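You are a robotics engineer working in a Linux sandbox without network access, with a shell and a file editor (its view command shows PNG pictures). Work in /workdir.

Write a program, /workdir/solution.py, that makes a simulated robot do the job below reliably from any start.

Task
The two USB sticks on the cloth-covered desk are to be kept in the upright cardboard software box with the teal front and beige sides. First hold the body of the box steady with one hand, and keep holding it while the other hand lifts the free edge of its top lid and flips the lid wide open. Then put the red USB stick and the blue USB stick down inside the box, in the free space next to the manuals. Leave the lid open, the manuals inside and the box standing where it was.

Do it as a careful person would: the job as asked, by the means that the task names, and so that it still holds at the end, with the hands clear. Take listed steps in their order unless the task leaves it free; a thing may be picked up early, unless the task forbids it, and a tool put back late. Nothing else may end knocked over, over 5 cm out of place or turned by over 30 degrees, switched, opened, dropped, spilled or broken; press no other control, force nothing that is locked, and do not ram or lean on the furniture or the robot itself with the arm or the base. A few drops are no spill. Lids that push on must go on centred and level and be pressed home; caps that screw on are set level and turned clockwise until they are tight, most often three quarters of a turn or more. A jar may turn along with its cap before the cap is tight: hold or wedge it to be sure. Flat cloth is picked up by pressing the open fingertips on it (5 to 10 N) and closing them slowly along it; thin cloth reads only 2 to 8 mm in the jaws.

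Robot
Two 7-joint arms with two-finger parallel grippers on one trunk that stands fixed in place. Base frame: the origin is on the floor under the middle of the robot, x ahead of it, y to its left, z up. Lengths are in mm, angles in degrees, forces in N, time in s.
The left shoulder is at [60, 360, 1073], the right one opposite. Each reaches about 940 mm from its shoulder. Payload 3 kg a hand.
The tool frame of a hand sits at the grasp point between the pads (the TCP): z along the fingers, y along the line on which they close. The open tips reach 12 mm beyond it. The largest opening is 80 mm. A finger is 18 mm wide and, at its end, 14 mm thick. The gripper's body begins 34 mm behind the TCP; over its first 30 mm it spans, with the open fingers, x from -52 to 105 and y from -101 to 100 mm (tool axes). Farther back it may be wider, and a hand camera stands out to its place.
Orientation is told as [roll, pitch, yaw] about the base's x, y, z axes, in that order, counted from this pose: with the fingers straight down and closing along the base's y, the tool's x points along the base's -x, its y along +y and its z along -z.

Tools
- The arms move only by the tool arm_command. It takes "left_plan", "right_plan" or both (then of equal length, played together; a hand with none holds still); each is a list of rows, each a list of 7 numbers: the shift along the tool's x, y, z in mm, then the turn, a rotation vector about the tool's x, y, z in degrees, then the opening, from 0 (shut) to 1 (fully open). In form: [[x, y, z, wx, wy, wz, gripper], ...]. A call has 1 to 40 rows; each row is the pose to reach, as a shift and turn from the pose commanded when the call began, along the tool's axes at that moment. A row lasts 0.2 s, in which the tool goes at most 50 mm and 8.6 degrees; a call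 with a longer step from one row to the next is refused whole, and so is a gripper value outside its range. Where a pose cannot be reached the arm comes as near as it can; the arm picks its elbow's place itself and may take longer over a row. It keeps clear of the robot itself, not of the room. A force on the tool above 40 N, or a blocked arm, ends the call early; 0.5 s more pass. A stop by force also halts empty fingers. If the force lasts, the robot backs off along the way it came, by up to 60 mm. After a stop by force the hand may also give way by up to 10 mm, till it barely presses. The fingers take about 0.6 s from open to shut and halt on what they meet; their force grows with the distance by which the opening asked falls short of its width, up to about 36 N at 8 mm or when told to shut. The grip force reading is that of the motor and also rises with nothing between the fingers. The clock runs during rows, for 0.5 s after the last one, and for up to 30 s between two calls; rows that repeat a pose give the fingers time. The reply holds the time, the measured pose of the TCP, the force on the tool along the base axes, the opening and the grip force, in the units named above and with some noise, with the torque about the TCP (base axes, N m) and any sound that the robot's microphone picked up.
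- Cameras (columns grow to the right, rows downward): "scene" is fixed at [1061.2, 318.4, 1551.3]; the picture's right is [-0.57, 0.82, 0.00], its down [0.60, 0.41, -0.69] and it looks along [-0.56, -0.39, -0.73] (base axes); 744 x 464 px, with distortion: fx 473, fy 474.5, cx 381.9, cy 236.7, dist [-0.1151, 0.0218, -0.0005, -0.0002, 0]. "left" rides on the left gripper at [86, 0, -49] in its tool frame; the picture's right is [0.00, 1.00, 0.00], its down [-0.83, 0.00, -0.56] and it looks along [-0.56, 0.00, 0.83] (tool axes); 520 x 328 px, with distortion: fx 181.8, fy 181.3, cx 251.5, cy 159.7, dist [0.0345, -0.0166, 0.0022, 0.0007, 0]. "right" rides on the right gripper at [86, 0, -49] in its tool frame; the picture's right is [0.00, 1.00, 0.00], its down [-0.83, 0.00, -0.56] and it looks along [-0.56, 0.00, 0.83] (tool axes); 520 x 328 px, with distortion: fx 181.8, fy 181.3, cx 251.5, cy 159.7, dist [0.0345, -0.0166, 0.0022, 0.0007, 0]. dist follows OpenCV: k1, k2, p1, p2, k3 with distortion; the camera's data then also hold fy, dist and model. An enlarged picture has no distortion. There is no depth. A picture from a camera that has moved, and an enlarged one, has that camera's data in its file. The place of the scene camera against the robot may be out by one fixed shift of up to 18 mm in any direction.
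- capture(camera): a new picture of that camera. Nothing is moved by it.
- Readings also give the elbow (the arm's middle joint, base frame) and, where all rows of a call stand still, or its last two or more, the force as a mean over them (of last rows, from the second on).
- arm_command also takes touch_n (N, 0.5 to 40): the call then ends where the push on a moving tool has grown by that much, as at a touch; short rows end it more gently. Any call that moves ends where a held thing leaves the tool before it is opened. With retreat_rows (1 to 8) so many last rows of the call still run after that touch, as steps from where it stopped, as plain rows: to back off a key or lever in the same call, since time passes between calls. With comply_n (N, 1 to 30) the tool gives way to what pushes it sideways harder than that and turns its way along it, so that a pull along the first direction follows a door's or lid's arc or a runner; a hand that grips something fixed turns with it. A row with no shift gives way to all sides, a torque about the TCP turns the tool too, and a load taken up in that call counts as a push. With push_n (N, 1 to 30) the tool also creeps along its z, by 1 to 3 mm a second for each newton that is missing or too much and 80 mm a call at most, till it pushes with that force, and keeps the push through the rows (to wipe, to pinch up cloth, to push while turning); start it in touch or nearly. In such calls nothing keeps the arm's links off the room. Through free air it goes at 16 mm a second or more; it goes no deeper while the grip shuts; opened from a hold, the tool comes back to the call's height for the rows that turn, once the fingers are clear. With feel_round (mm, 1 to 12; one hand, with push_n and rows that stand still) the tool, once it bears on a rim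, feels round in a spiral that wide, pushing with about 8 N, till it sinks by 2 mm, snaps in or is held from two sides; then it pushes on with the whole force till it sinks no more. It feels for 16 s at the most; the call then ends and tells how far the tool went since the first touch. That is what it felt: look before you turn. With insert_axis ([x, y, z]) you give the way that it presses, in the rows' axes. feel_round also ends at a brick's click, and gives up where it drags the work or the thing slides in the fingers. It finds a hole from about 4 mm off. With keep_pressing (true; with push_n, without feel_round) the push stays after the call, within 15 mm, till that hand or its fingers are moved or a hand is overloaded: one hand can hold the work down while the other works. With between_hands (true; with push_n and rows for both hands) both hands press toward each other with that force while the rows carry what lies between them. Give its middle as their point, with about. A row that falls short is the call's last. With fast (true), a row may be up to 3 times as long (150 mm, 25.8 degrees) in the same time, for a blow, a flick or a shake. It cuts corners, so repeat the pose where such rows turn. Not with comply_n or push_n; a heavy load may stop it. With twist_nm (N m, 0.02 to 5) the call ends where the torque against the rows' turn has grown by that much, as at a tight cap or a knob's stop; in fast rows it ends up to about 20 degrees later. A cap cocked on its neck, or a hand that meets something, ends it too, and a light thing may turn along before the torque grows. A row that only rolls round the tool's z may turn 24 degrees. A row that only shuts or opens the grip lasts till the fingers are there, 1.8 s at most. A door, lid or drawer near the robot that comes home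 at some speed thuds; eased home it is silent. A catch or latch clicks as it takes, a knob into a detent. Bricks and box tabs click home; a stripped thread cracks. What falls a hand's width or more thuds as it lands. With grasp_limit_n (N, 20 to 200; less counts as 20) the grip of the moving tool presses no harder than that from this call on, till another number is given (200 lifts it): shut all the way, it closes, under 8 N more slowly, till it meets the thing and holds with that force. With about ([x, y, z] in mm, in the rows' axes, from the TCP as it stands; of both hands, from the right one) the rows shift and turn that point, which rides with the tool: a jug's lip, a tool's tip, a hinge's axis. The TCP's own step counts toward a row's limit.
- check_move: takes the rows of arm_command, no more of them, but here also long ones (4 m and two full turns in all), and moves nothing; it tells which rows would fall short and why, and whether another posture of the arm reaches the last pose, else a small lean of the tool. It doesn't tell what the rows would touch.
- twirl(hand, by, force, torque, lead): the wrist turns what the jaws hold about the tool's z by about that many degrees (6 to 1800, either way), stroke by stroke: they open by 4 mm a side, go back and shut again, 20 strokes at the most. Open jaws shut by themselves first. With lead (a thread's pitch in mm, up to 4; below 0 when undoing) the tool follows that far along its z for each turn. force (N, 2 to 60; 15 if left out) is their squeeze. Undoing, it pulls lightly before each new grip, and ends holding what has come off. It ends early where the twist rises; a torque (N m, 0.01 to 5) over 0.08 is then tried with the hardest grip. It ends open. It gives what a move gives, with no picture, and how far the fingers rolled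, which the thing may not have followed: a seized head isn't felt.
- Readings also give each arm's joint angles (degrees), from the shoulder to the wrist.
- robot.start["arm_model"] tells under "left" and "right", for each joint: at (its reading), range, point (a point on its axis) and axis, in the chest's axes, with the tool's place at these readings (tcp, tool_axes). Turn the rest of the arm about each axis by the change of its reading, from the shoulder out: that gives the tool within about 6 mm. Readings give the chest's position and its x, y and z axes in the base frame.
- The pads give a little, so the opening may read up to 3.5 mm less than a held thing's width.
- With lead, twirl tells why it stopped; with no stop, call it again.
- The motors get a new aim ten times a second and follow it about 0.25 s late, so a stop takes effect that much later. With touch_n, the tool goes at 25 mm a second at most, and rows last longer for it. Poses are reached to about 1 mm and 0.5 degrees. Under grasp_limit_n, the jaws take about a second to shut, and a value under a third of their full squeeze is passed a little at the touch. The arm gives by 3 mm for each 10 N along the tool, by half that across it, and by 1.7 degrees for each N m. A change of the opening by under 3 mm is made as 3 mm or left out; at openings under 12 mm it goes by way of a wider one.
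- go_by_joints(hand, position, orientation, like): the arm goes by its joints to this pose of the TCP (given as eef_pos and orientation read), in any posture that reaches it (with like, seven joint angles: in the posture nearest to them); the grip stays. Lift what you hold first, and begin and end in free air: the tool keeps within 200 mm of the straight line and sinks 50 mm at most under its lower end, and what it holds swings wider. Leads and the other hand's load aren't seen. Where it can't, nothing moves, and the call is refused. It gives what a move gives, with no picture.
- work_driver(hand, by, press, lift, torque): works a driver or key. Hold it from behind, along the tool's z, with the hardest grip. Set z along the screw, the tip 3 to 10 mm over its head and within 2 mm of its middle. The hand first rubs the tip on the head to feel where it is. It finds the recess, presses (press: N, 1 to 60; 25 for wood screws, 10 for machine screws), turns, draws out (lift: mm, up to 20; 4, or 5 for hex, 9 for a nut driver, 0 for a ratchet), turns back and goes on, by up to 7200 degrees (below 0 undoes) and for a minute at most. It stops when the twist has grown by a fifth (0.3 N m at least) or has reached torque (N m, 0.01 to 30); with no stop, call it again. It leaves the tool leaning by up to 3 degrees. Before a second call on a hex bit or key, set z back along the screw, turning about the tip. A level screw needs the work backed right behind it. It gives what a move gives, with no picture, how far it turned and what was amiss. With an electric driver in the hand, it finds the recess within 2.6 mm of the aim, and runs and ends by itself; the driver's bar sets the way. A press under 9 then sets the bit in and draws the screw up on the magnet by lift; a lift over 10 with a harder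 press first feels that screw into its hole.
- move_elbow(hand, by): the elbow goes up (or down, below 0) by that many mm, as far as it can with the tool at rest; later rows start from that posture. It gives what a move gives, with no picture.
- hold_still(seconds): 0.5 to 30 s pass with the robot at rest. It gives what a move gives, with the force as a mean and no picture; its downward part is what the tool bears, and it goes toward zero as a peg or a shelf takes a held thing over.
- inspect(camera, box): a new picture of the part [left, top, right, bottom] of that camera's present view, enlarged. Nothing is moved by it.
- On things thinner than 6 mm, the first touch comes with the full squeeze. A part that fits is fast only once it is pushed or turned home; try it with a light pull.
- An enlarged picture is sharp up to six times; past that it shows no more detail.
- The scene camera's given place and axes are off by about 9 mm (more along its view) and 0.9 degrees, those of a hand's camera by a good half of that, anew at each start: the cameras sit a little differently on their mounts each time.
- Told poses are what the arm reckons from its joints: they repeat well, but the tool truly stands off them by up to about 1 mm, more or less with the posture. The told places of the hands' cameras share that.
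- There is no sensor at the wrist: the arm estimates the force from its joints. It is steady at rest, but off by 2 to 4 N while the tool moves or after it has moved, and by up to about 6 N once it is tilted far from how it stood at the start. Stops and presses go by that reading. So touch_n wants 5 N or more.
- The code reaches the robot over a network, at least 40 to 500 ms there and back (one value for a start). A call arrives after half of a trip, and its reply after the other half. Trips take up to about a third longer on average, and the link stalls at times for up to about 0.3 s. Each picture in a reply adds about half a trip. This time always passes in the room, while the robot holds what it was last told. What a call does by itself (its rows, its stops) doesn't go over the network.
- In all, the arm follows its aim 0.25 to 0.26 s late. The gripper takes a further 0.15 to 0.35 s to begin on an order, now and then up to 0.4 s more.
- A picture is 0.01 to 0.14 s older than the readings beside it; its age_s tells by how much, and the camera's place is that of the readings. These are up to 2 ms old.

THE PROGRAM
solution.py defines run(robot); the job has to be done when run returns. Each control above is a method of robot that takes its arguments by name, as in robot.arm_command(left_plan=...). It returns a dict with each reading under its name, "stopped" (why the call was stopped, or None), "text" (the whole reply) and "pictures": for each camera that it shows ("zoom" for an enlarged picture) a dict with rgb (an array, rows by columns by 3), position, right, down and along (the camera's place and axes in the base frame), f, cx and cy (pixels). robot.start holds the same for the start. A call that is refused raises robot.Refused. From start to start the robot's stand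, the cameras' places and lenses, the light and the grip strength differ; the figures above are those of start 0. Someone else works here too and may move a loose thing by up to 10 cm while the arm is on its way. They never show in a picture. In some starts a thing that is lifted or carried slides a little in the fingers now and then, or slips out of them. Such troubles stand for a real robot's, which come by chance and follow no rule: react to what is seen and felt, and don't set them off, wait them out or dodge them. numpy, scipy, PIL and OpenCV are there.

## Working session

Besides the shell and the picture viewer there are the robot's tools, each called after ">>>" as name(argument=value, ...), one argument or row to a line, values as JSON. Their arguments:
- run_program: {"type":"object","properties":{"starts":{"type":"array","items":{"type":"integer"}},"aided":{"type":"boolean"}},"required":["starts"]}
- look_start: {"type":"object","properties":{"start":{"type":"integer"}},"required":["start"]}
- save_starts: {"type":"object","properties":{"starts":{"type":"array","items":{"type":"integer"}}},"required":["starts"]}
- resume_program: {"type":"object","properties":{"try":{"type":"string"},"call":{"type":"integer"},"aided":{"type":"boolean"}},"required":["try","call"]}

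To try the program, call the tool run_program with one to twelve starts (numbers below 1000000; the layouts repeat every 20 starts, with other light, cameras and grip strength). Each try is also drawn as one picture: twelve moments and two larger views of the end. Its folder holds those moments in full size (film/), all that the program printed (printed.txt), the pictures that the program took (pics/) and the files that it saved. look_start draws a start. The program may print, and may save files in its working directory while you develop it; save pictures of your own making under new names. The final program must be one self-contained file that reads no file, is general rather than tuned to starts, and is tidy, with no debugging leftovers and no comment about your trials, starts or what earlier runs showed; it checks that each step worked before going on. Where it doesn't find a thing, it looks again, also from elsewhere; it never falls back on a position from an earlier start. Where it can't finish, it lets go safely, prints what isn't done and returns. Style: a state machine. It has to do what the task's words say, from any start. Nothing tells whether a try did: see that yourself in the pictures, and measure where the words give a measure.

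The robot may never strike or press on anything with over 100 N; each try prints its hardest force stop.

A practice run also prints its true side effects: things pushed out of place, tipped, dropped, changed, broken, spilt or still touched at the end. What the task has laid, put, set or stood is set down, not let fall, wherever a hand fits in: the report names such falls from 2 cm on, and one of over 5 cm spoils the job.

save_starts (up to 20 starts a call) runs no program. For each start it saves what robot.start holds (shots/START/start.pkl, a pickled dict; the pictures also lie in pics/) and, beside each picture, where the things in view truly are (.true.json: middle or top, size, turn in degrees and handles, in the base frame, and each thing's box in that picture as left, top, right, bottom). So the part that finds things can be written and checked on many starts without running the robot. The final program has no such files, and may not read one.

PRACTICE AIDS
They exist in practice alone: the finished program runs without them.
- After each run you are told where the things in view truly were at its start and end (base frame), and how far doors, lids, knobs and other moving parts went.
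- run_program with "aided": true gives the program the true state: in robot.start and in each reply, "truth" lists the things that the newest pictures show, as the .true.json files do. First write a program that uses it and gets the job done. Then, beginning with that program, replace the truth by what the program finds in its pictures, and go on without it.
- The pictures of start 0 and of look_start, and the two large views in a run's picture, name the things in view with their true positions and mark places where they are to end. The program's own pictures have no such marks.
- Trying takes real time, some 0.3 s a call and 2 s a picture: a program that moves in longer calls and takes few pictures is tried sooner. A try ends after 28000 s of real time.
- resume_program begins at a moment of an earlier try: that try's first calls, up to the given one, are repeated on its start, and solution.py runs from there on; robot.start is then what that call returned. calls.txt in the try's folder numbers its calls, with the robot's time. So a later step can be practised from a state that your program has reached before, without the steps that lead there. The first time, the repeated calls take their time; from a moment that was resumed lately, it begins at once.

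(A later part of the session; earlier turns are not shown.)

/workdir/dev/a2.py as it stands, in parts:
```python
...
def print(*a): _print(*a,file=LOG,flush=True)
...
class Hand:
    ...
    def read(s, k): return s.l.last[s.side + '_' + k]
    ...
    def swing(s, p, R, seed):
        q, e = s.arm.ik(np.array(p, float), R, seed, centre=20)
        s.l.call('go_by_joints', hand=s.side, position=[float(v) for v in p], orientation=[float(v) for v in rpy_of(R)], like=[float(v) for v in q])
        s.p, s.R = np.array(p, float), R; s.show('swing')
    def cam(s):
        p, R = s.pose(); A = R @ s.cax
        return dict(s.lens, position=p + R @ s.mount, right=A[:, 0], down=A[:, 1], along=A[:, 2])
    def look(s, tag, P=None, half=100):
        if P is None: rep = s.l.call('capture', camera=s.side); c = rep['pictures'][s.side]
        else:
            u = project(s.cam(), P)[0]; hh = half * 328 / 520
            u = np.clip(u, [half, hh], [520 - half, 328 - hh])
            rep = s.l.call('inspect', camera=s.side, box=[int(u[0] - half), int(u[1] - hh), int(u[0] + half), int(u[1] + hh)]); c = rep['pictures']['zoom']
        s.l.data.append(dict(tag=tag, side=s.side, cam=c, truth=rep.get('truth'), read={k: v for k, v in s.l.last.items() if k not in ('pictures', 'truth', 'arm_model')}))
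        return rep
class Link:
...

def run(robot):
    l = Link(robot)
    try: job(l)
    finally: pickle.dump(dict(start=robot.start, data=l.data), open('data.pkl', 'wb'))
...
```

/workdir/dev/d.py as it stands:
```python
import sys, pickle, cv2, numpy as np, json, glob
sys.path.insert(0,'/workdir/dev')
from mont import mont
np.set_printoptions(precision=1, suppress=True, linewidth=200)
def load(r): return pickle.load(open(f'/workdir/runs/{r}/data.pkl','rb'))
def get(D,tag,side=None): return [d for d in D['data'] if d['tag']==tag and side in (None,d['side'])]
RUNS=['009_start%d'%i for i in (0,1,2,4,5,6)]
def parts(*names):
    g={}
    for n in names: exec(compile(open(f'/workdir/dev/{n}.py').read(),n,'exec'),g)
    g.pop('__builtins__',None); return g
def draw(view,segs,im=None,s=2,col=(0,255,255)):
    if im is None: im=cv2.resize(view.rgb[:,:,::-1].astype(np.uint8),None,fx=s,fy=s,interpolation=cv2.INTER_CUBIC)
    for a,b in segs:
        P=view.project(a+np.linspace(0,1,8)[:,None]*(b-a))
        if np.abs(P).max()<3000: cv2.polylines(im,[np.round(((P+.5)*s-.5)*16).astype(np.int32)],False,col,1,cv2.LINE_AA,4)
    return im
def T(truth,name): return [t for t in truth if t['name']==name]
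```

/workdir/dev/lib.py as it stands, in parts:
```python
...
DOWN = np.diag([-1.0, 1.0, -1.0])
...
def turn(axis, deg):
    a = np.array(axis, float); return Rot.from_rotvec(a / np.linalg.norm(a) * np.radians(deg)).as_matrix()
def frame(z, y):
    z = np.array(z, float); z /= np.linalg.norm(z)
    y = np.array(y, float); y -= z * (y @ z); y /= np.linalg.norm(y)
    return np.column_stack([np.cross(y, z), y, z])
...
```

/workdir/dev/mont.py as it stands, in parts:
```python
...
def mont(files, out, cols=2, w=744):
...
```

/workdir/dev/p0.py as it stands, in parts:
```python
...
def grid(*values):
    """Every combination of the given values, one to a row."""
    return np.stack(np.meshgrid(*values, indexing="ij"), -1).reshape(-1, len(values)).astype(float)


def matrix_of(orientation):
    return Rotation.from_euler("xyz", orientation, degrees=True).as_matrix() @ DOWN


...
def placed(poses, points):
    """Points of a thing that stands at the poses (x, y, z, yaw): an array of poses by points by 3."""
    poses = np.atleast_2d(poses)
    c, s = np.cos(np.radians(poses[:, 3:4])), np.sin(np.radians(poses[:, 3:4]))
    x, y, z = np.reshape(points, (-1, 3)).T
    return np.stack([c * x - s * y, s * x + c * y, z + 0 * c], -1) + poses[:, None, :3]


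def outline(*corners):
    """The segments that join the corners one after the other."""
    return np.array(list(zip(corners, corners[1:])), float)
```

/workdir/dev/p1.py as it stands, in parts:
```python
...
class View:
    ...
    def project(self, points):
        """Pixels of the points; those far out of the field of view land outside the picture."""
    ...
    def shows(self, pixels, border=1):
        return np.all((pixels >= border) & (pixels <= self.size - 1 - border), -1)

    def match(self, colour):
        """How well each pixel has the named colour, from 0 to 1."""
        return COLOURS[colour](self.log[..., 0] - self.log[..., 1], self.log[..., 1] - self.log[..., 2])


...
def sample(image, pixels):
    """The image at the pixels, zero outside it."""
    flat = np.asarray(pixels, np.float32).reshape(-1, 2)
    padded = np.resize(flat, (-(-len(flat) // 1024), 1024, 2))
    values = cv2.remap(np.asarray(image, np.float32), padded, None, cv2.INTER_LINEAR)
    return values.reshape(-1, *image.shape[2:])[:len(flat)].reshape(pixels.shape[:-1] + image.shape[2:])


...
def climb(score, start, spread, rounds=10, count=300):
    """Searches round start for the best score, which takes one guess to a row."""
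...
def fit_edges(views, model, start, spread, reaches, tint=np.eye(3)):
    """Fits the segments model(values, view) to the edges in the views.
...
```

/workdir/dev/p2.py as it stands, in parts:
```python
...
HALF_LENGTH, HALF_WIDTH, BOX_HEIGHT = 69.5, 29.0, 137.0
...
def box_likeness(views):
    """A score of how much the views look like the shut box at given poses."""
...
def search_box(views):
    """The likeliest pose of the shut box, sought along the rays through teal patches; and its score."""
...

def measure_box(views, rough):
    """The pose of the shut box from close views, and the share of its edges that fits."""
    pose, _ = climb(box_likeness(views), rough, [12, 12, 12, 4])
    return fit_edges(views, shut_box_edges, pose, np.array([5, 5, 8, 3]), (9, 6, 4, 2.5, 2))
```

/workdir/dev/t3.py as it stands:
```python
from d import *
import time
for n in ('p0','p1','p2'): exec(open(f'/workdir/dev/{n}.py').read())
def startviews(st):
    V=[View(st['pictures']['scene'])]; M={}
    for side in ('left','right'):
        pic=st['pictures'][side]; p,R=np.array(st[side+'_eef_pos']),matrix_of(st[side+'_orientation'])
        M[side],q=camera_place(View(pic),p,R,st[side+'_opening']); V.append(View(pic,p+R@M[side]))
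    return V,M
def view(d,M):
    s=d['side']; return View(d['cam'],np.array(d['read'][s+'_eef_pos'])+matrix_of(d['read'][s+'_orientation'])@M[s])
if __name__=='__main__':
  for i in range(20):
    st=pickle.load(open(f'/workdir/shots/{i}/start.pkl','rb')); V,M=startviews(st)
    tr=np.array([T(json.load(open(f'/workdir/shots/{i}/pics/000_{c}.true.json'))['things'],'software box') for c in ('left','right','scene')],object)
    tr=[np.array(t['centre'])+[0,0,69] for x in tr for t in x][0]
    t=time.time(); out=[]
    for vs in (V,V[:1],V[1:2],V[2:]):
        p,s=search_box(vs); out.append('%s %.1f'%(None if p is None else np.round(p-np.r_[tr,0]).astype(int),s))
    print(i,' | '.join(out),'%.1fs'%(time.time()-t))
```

View /workdir/dev/m.png

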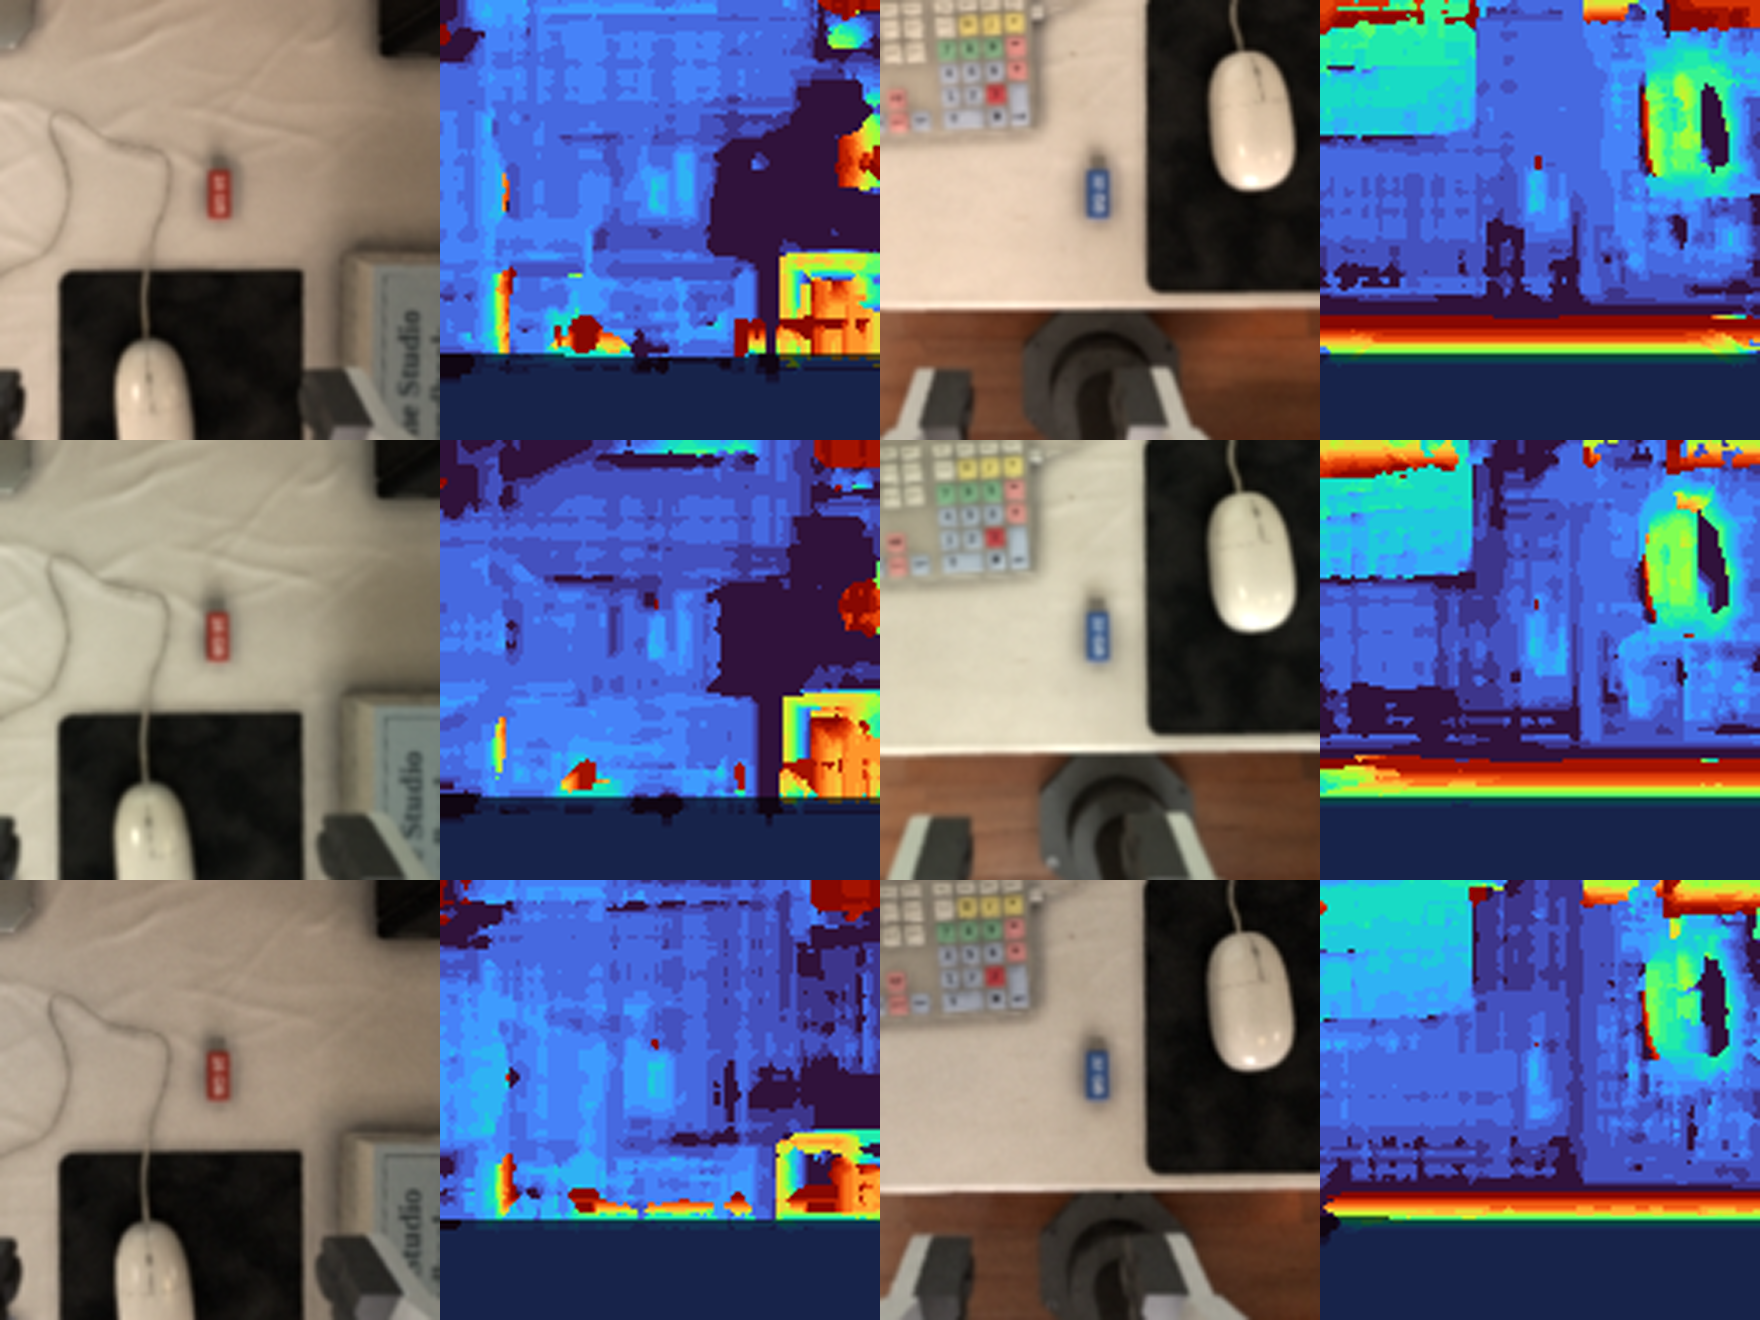

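```bash
cd /workdir/dev; cat > t8.py <<'E'
from t3 import *
exec(open('/workdir/dev/p3.py').read())
def raised(views,ground,levels=np.r_[-40,-20,-10,np.arange(-4,64,4.),np.arange(64,130,8.)],sig=1.5):
    detail=[]
    for v in views:
        g=v.soft/(cv2.GaussianBlur(v.soft,(0,0),6).mean(-1,keepdims=True)+25)
        detail.append(g-cv2.GaussianBlur(g,(0,0),3))
    out=[]
    for ref,own in zip(views,detail):
        px=grid(np.arange(ref.limit),np.arange(60,ref.size[0]-60))[:,::-1].reshape(-1,ref.size[0]-120,2)
        rays=ref.ray(px); step=rays/np.minimum(rays[...,2:],-.1); mine=sample(own,px)
        C=[];OK=[]
        for h in levels:
            P=ref.eye+step*(ground+h-ref.eye[2]); c=[];ok=[]
            for v,im in zip(views,detail):
                if v is ref: continue
                q=v.project(P); ok.append(v.shows(q,3)&(q[...,1]<v.limit))
                c.append(cv2.GaussianBlur(np.abs(sample(im,q)-mine).mean(-1),(0,0),sig))
            C.append(np.mean(c,0)); OK.append(np.all(ok,0))
        C=np.array(C); OK=np.array(OK); Cm=np.where(OK,C,9)
        best=Cm.argmin(0); cb=Cm.min(0); H=levels[best]
        low=Cm[levels<=4].min(0)
        rival=np.where(np.abs(levels[:,None,None]-H)>16,Cm,9).min(0)
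        tex=cv2.GaussianBlur(np.abs(mine).mean(-1),(0,0),1)
        good=OK[levels==0][0]&(cb<0.6*np.minimum(low,rival))&(low-cb>0.008)&(cb<0.6*tex)&(best<len(levels)-1)
        out.append((ref.eye+step*(ground+H[...,None]-ref.eye[2]))[good])
    return out
if __name__=='__main__':
  ims=[]
  from scipy.spatial import cKDTree
  for r in (RUNS[1],RUNS[2],RUNS[4]):
    D=load(r); V,M=startviews(D['start']); tr=np.r_[np.array(T(D['start']['truth'],'software box')[0]['centre'])+[0,0,69],0]
    for c,o in (('red',[159,239,-182]),('blue',[-81,419,-182])):
        vs=[]
        for i in (1,2,3):
            d=get(D,c+'_scan%d'%i)[0]; v=view(d,M); R=matrix_of(d['read']['left_orientation'])
            v.limit=int(v.project(np.array(d['read']['left_eef_pos'])+R@[11,0,13])[1]); vs.append(v)
        t=time.time(); Ps=raised(vs,750); print(time.time()-t,[len(p) for p in Ps])
        ctr=tr[:3]+o+[-20,0,0]; ax=np.arange(-220,220,1.); xy=grid(ax,ax)+ctr[:2]
        img=sample(vs[1].rgb,vs[1].project(np.c_[xy,np.full(len(xy),750)])).reshape(440,440,3)
        img=np.clip(img,0,255).astype(np.uint8)[::-1,::-1,::-1].copy()
        for mode in (0,1):
            im=img//2
            P=np.vstack(Ps) if mode==0 else np.vstack([p[cKDTree(np.vstack([q for q in Ps if q is not p])).query(p/[1,1,1])[0]<5] for p in Ps])
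            P=P[np.argsort(P[:,2])]; col=cv2.applyColorMap(np.clip((P[:,2]-740)*255/80,0,255).astype(np.uint8)[:,None],cv2.COLORMAP_TURBO)[:,0]
            for p,k in zip(P,col): cv2.circle(im,(int(220-p[1]+ctr[1]),int(220-p[0]+ctr[0])),1,k.tolist(),-1)
            ims.append(im)
  mont(ims,'m.png',4,440)
E
python3 t8.py
```

```text
1.5562069416046143 [3452, 2938, 3139]
1.4921901226043701 [10881, 9694, 10931]
1.477186679840088 [4219, 4510, 3196]
1.4936091899871826 [8769, 8703, 8357]
1.4387388229370117 [3322, 3342, 2866]
1.461747169494629 [8063, 6383, 5727]
```

View /workdir/dev/m.png

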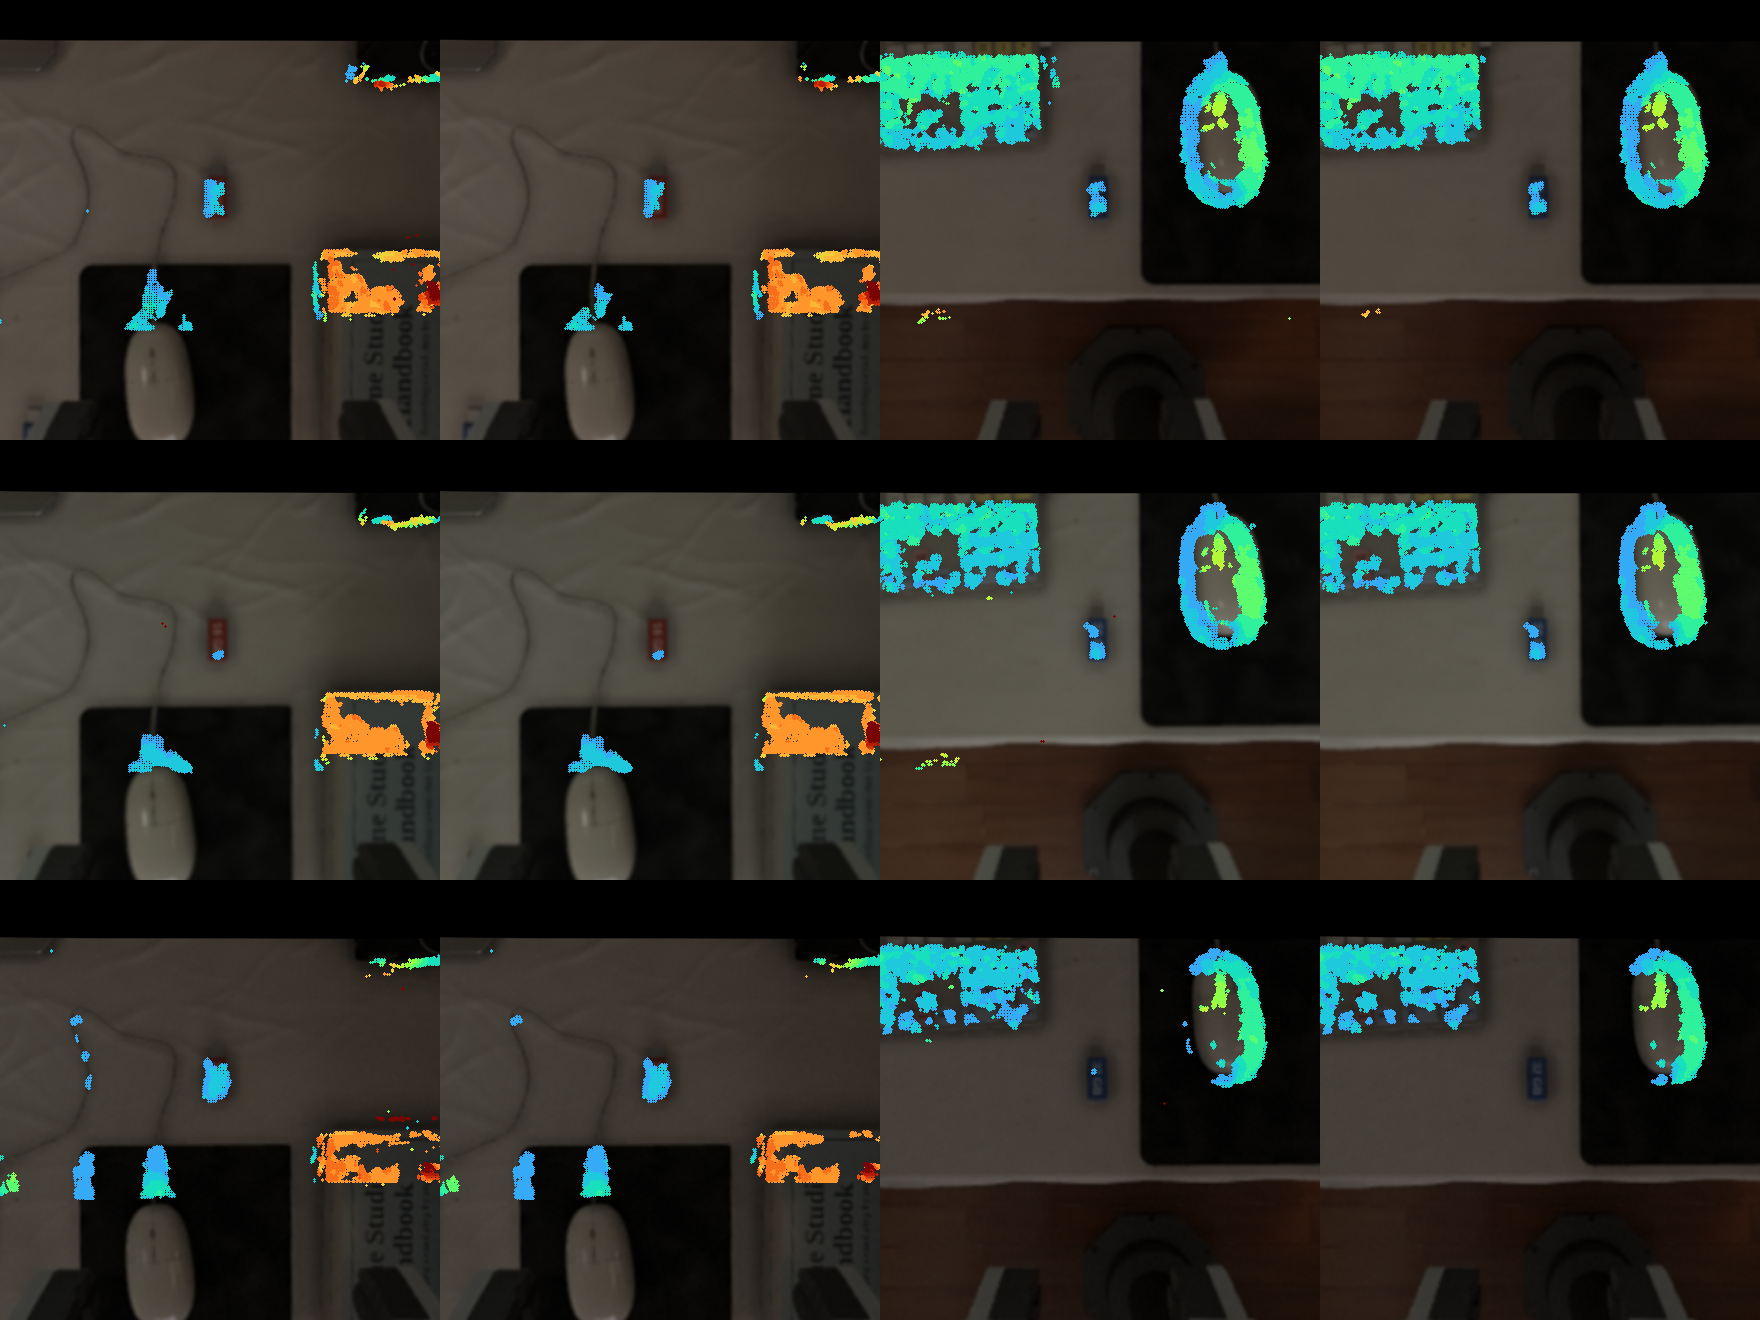

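```bash
cd /workdir; cat > dev/a3.py <<'E'
def run(robot):
    l = Link(robot)
    L, Rr = Hand(l, 'left'), Hand(l, 'right')
    F = DOWN @ turn([0, 0, 1], 180)
    Rr.swing([520, -260, 1150], frame([0, np.cos(.6), -np.sin(.6)], [1, 0, 0]) @ turn([0, 0, 1], 0), [78,79,-78,98,12,68,95]) if 0 else None
    # the right camera looks level toward +y
    A = frame([0, np.cos(np.radians(-34)), np.sin(np.radians(-34))], [1, 0, 0])
    Rr.swing([560, -230, 1150], A, [78,79,-78,98,12,68,95])
    print(Rr.cam()['position'], Rr.cam()['along'])
    z = Rr.cam()['position'][2]
    for yaw in (0, 90, -90):
        L.swing([560, 60, z - 50], turn([0, 0, 1], yaw) @ DOWN, [18, 5, 4, 92, 0, 83, 22 - yaw])
        Rr.look('hand%d' % yaw, L.p + [0, 0, 60], 110)
    pickle.dump(dict(start=robot.start, data=l.data), open('data.pkl', 'wb'))
E
python3 - <<'E'
s=open('/workdir/dev/a2.py').read()
open('/workdir/solution.py','w').write(open('/workdir/dev/lib.py').read()+s[:s.index('def run(robot)')]+open('/workdir/dev/a3.py').read())
E
python3 - <<'E'
exec(open('/workdir/dev/lib.py').read())
for s in (1,-1):
  A = frame([0, np.cos(np.radians(-34)), np.sin(np.radians(-34))], [s, 0, 0]); print(A@[86,0,-49],A@[-.56,0,.83])
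E
```

```text
[ 0.   7.5 98.7] [ 0.   0.4 -0.9]
[  0.  -88.7 -43.9] [0. 1. 0.]
```

```bash
cd /workdir; cat > dev/a3.py <<'E'
def run(robot):
    l = Link(robot)
    L, Rr = Hand(l, 'left'), Hand(l, 'right')
    A = frame([0, np.cos(np.radians(-34)), np.sin(np.radians(-34))], [-1, 0, 0])
    Rr.swing([560, -150, 1150], A, [-28,69,-28,49,-66,37,105])
    z = Rr.cam()['position'][2]
    for yaw in (0, 90, -90):
        L.swing([560, 130, z - 50], turn([0, 0, 1], yaw) @ DOWN, [18, 5, 4, 92, 0, 83, 22 - yaw])
        Rr.look('hand%d' % yaw, L.p + [0, 0, 90], 110)
    pickle.dump(dict(start=robot.start, data=l.data), open('data.pkl', 'wb'))
E
python3 - <<'E'
s=open('/workdir/dev/a2.py').read()
open('/workdir/solution.py','w').write(open('/workdir/dev/lib.py').read()+s[:s.index('def run(robot)')]+open('/workdir/dev/a3.py').read())
E
```

```text
(no output)
```

>>> run_program(
  starts=[0],
  aided=true,
)

```text
start 0: the program ran to its end; ended at 17 s after 7 calls; force stops 0; side effects: none; picture: runs/010_start0/film.png
truly, at the start (base frame, mm): software box middle [700.0, -239.0, 868.0], turned 180.0 degrees; software box lid middle [700.0, -239.0, 937.0], turned to -0.0 degrees (shut 0.0, open 170.0); usb stick middle [865.0, 0.0, 755.0], turned -90.0 degrees; usb stick middle [625.0, 180.0, 755.0], turned -90.0 degrees; handbook cover middle [711.0, -220.0, 799.0], turned to -0.0 degrees (shut 0.0, open 175.0); handbook middle [710.0, -220.0, 787.0], turned -91.0 degrees; left mouse button middle [710.0, 74.0, 774.0], slid to -0.0 (shut 0.0, open 1.0)
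truly, at the end (base frame, mm): software box middle [700.0, -239.0, 868.0], turned 180.0 degrees; software box lid middle [700.0, -239.0, 937.0], turned to -0.0 degrees (shut 0.0, open 170.0); usb stick middle [865.0, 0.0, 755.0], turned -90.0 degrees; usb stick middle [625.0, 180.0, 755.0], turned -90.0 degrees; computer mouse middle [677.0, 55.0, 770.0], turned -84.0 degrees; left mouse button middle [710.0, 74.0, 774.0], slid to -0.0 (shut 0.0, open 1.0); right mouse button middle [713.0, 44.0, 774.0], slid to -0.0 (shut 0.0, open 1.0); mouse mat middle [663.0, 32.0, 751.0], turned -90.0 degrees; keypad enter key middle [695.0, 247.0, 759.0], slid to -0.0 (shut 0.0, open 2.0); keypad dot key middle [684.0, 265.0, 759.0], slid to -0.0 (shut 0.0, open 2.0); keypad three key middle [703.0, 266.0, 760.0], slid to -0.0 (shut 0.0, open 2.0); keypad plus key middle [723.0, 248.0, 762.0], slid to -0.0 (shut 0.0, open 2.0); keypad zero key middle [683.0, 293.0, 759.0], slid to -0.0 (shut 0.0, open 2.0); keypad six key middle [722.0, 267.0, 762.0], slid to -0.0 (shut 0.0, open 2.0); keypad two key middle [702.0, 285.0, 760.0], slid to -0.0 (shut 0.0, open 2.0); keypad minus key middle [742.0, 249.0, 764.0], slid to -0.0 (shut 0.0, open 2.0)
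truly, parts that move: software box lid turns from 0 (shut) to 170 (open) degrees: -0 at the start, -0 to -0 on the way, -0 at the end; handbook cover turns from 0 (shut) to 175 (open) degrees: -0 at the start, -0 to -0 on the way, -0 at the end; left mouse button slides from 0 (shut) to 1 (open) mm: -0 at the start, -0 to -0 on the way, -0 at the end; right mouse button slides from 0 (shut) to 1 (open) mm: -0 at the start, -0 to -0 on the way, -0 at the end; keypad enter key slides from 0 (shut) to 2 (open) mm: -0 at the start, -0 to -0 on the way, -0 at the end; keypad dot key slides from 0 (shut) to 2 (open) mm: -0 at the start, -0 to -0 on the way, -0 at the end; keypad three key slides from 0 (shut) to 2 (open) mm: -0 at the start, -0 to -0 on the way, -0 at the end; keypad plus key slides from 0 (shut) to 2 (open) mm: -0 at the start, -0 to -0 on the way, -0 at the end
```

```bash
cd /workdir/dev; cat > t9.py <<'E'
from t3 import *
D=load('010_start0'); V,M=startviews(D['start']); ims=[]
for d in D['data']:
    v=view(d,M); p=np.array(d['read']['left_eef_pos']); R=matrix_of(d['read']['left_orientation'])
    r=R.T@v.axes[:,0]; k=int(np.abs(r).argmax()); e=np.eye(3)[k]
    a=np.arange(-130,130,.4); z=np.arange(-230,30,.4)
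    P=p+(a[None,:,None]*e+z[:,None,None]*Z)@R.T
    im=np.clip(sample(v.rgb,v.project(P))*1.4,0,255).astype(np.uint8)[:,:,::-1].copy()
    for t in range(-120,121,20):
        c=int((t+130)/.4); im[::4,c]=(0,255,255); cv2.putText(im,str(t),(c-12,640),0,.35,(0,0,255))
    for t in range(-220,21,20):
        c=int((t+230)/.4); im[c,::4]=(0,255,255); cv2.putText(im,str(t),(0,c),0,.35,(0,0,255))
    cv2.putText(im,'xy'[k]+' eye '+str(R.T@(v.eye-p)),(200,20),0,.5,(0,255,0)); ims.append(im)
mont(ims,'m.png',3,650)
E
python3 t9.py
```

```text
(no output)
```

View /workdir/dev/m.png

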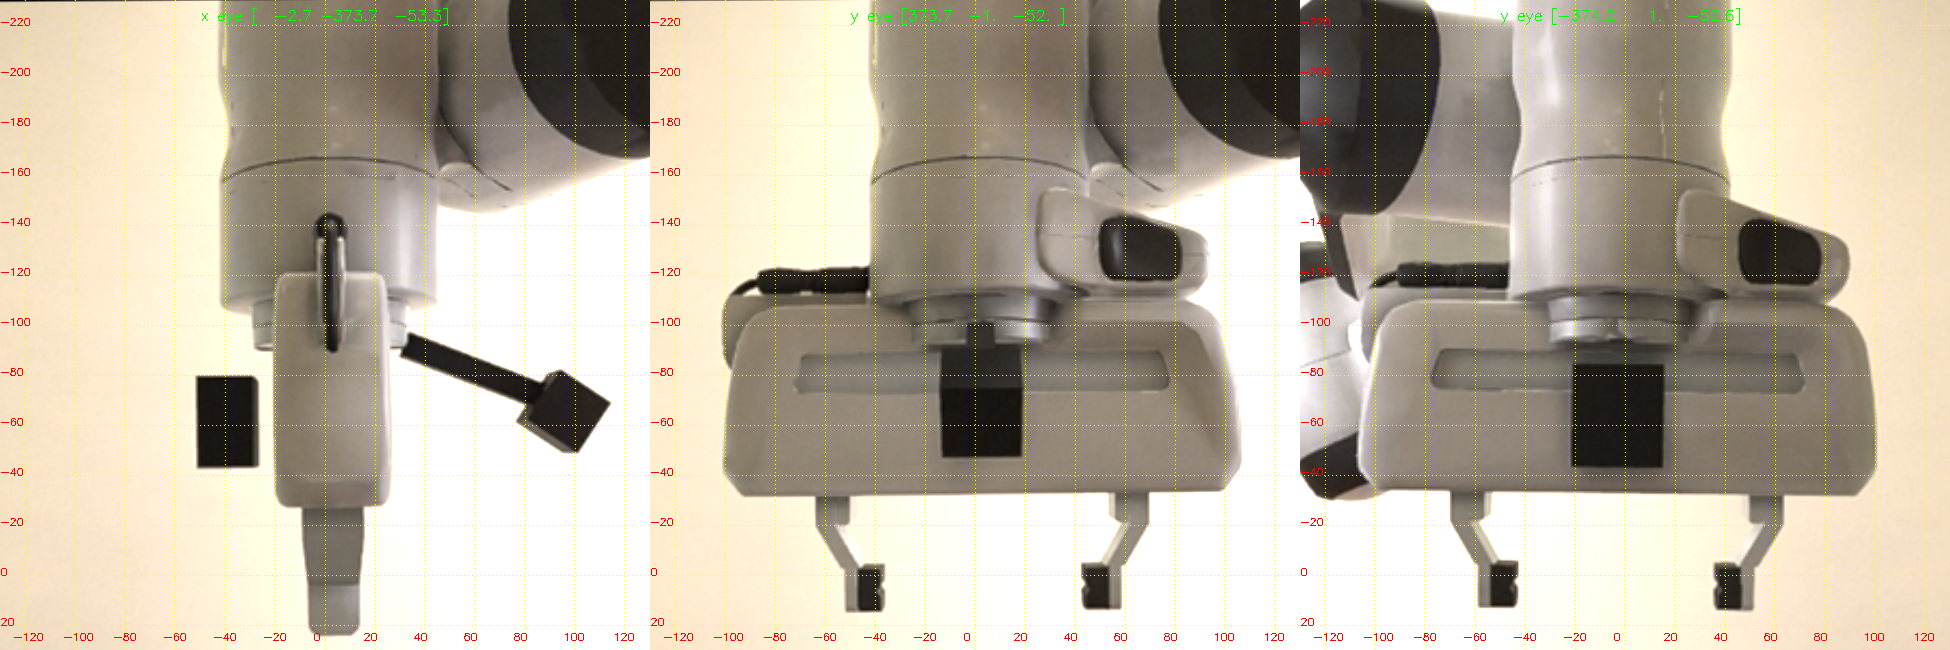

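```bash
cd /workdir/dev; python3 - <<'E'
import pickle
st=pickle.load(open('../shots/0/start.pkl','rb')); print(st['arm_model']['left']['range'],st['arm_model']['right']['range']); print([k for k in st])
s=open('p2.py').read()
a=s.index("def measure_box")
s=s[:a]+'''def open_box_edges(pose, view, about):
    """The edges of the teal front, which the lid does not hide when it is open."""
    corners = [(x * HALF_LENGTH, HALF_WIDTH, z) for x, z in ((-1, -0.7), (1, -0.7), (1, -BOX_HEIGHT), (-1, -BOX_HEIGHT), (-1, -0.7))]
    return placed(pose, outline(*corners)).reshape(-1, 2, 3)


def measure_box(view, last, edges=shut_box_edges, height_known=True):
    """The pose of the box in one close view, near its last pose or wherever it has been moved; or None."""
    def fit(guess):
        return fit_edges([view], edges, guess, np.array([5, 5, 8, 3]), (9, 6, 4, 2.5, 2))

    def sound(found):
        return found[1] * (not height_known or abs(found[0][2] - last[2]) < 6)

    best = fit(last)
    if sound(best) < 0.75:
        score = box_likeness([view])
        guesses = last + grid(*[np.arange(-120, 121, 12)] * 2, [0], [-20, -10, 0, 10, 20])
        rough, _ = climb(score, guesses[score(guesses).argmax()], [8, 8, 1 if height_known else 10, 4])
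        fits = [fit(np.r_[view.eye + (rough[:3] - view.eye) * far, rough[3]]) for far in np.arange(0.85, 1.16, 0.05)]
        best = max([best] + fits, key=sound)
    return best[0] if sound(best) >= 0.6 else None


def lid_corners(angle):
    edge = 2 * HALF_WIDTH * np.array([np.cos(np.radians(angle)), np.sin(np.radians(angle))]) - [HALF_WIDTH, 0]
    return np.array([(-HALF_LENGTH, -HALF_WIDTH, 0), (-HALF_LENGTH, *edge), (HALF_LENGTH, *edge), (HALF_LENGTH, -HALF_WIDTH, 0)])


def lid_angle(view, pose):
    """How far the lid stands open, seen from above; None if its outline is not found."""
    def model(values, *_):
        return placed(pose + [values[1], values[2], 0, 0], outline(*lid_corners(values[0]))).reshape(-1, 2, 3)

    def covered(angle):
        a, b, c, d = placed(pose, lid_corners(angle))[0]
        across = grid(np.linspace(0.1, 0.8, 8), np.linspace(0.1, 0.9, 6))
        return sample(beige, view.project(a + across[:, :1] * (d - a) + across[:, 1:] * (b - a))).mean()

    beige = view.match("beige")
    fits = [fit_edges([view], model, [angle, 0, 0], np.array([10, 0.5, 0.5]), (8, 4, 2)) for angle in range(0, 171, 10)]
    values, share = max(fits, key=lambda found: found[1] * covered(found[0][0]))
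    return values[0] if share > 0.5 else None


def find_gap(view, pose):
    """The middle of the dark gap beside the manuals, across the box; None if there is none to take a stick."""
    across, along = np.arange(-HALF_WIDTH + 1, HALF_WIDTH - 0.9, 0.5), np.linspace(-50, 50, 21)
    pixels = view.project(placed(pose, grid(across, along, [-4]))[0])
    profile = np.median(sample(view.soft.mean(-1), pixels).reshape(len(across), -1), 1)
    runs, count = ndimage.label(profile < 0.55 * np.percentile(profile, 80))
    widest = max((across[runs == i + 1] for i in range(count)), key=len, default=across[:1])
    return widest.mean() if 15 < np.ptp(widest) < 40 else None


def box_points(pose, angle):
    """Points all over the top of the box and its open lid."""
    a, b, _, d = lid_corners(angle)
    across = grid(np.linspace(0, 1, 36), np.linspace(0, 1, 16))
    lid = a + across[:, :1] * (d - a) + across[:, 1:] * (b - a)
    return placed(pose, np.r_[lid, a + across[:, :1] * (d - a) + across[:, 1:] * 2 * HALF_WIDTH * Y])[0]


'''
open('p2.py','w').write(s)
E
cat > t4.py <<'E'
from t3 import *
for r in RUNS+['008_start3']:
    D=load(r); V,M=startviews(D['start']); rough,s=search_box(V)
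    tr=np.r_[np.array(T(D['start']['truth'],'software box')[0]['centre'])+[0,0,69],0]
    out=[]; t=time.time()
    for tag,g,hk in (('box_side',rough,False),('box_side',tr+[25,-25,20,5],False),('box_near',tr+[60,-50,0,10],True),('box_top',tr+[-30,60,0,-12],True),('box_held',tr,True)):
        p=measure_box(view(get(D,tag)[0],M),g,height_known=hk); out.append(str(None if p is None else p-tr))
    vo=view(get(D,'open')[0],M); vh=view(get(D,'box_held')[0],M)
    print(r[-1],' | '.join(out),'lid',lid_angle(vo,p),T(get(D,'open')[0]['truth'],'software box lid')[0]['now'],lid_angle(vh,p),'gap',find_gap(vo,p),find_gap(vh,p),'%.1f'%(time.time()-t))
E
python3 t4.py
```

```text
[[-164.0, 164.0], [-99.0, 99.0], [-164.0, 164.0], [6.0, 174.0], [-164.0, 164.0], [-33.0, 179.0], [-209.0, 119.0]] [[-164.0, 164.0], [-99.0, 99.0], [-164.0, 164.0], [6.0, 174.0], [-164.0, 164.0], [-33.0, 179.0], [-209.0, 119.0]]
['stopped', 'text', 'time_s', 'left_eef_pos', 'left_orientation', 'left_contact_force', 'left_moment', 'left_opening', 'left_gripper_force', 'left_joint angles', 'left_elbow', 'right_eef_pos', 'right_orientation', 'right_contact_force', 'right_moment', 'right_opening', 'right_gripper_force', 'right_joint angles', 'right_elbow', 'chest position', 'chest axes', 'pictures', 'arm_model']
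0 [-0.6 -0.5  0.2 -0. ] | [-0.6 -0.5  0.2 -0. ] | [-0.4 -1.8  1.  -0.1] | [-1.  -2.  -1.4 -0.3] | [-1.  -1.2 -1.8 -0.6] lid 161.68034727266715 162.9 -0.2521900383022246 gap None None 1.9
1 [1.  1.5 1.3 0.4] | None | [-0.4  0.6  1.2  0.1] | [-1.2 -1.7 -0.9  0.6] | [-1.5 -1.1 -0.8  0.4] lid 163.3158913590107 164.1 -0.17821347078892394 gap None None 1.9
2 [ 1.1 -0.2 -0.3  0.6] | [ 1.1 -0.2 -0.3  0.6] | [-0.2  1.4 -0.3  0.7] | [-0.6 -3.1  0.6  0.4] | [-1.3 -1.1 -0.3  0.2] lid 162.52975925843847 163.9 -0.407939806482578 gap None None 2.2
4 [-1.  -0.8 -0.3 -0.2] | [-1.  -0.8 -0.3 -0.2] | [-0.8 -0.3 -0.5 -0.2] | [-1.5 -0.9 -0.2 -0.1] | [-1.2 -0.   0.4 -0.3] lid 162.2564633212528 162.0 -0.03882808375228418 gap None None 1.9
5 None | None | [0.5 2.1 0.4 0.6] | [-0.4 -2.2 -1.1 -0.2] | [-0.4 -2.2 -1.5  0.1] lid 161.08833847666492 162.8 -0.5174097498323971 gap None None 2.2
6 [ 0.2 -1.7  2.1 -0.4] | [ 0.3 -1.7  2.  -0.4] | [ 0.8 -0.4  0.7  0. ] | [-1.1  0.8 -1.2  0.2] | [-1.5  0.7 -1.7  0.2] lid 162.2271251256213 163.2 -0.29296261932008955 gap None None 2.2
3 [ 1.   1.3 -0.1  0.8] | [ 1.   1.3 -0.1  0.8] | [0.1 6.3 0.3 5.5] | [ 0.4 -1.2 -0.2 -0.6] | [ 0.4 -1.2 -0.3 -0.6] lid 162.72344786987185 163.5 -0.32995226875594363 gap None None 2.1
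```

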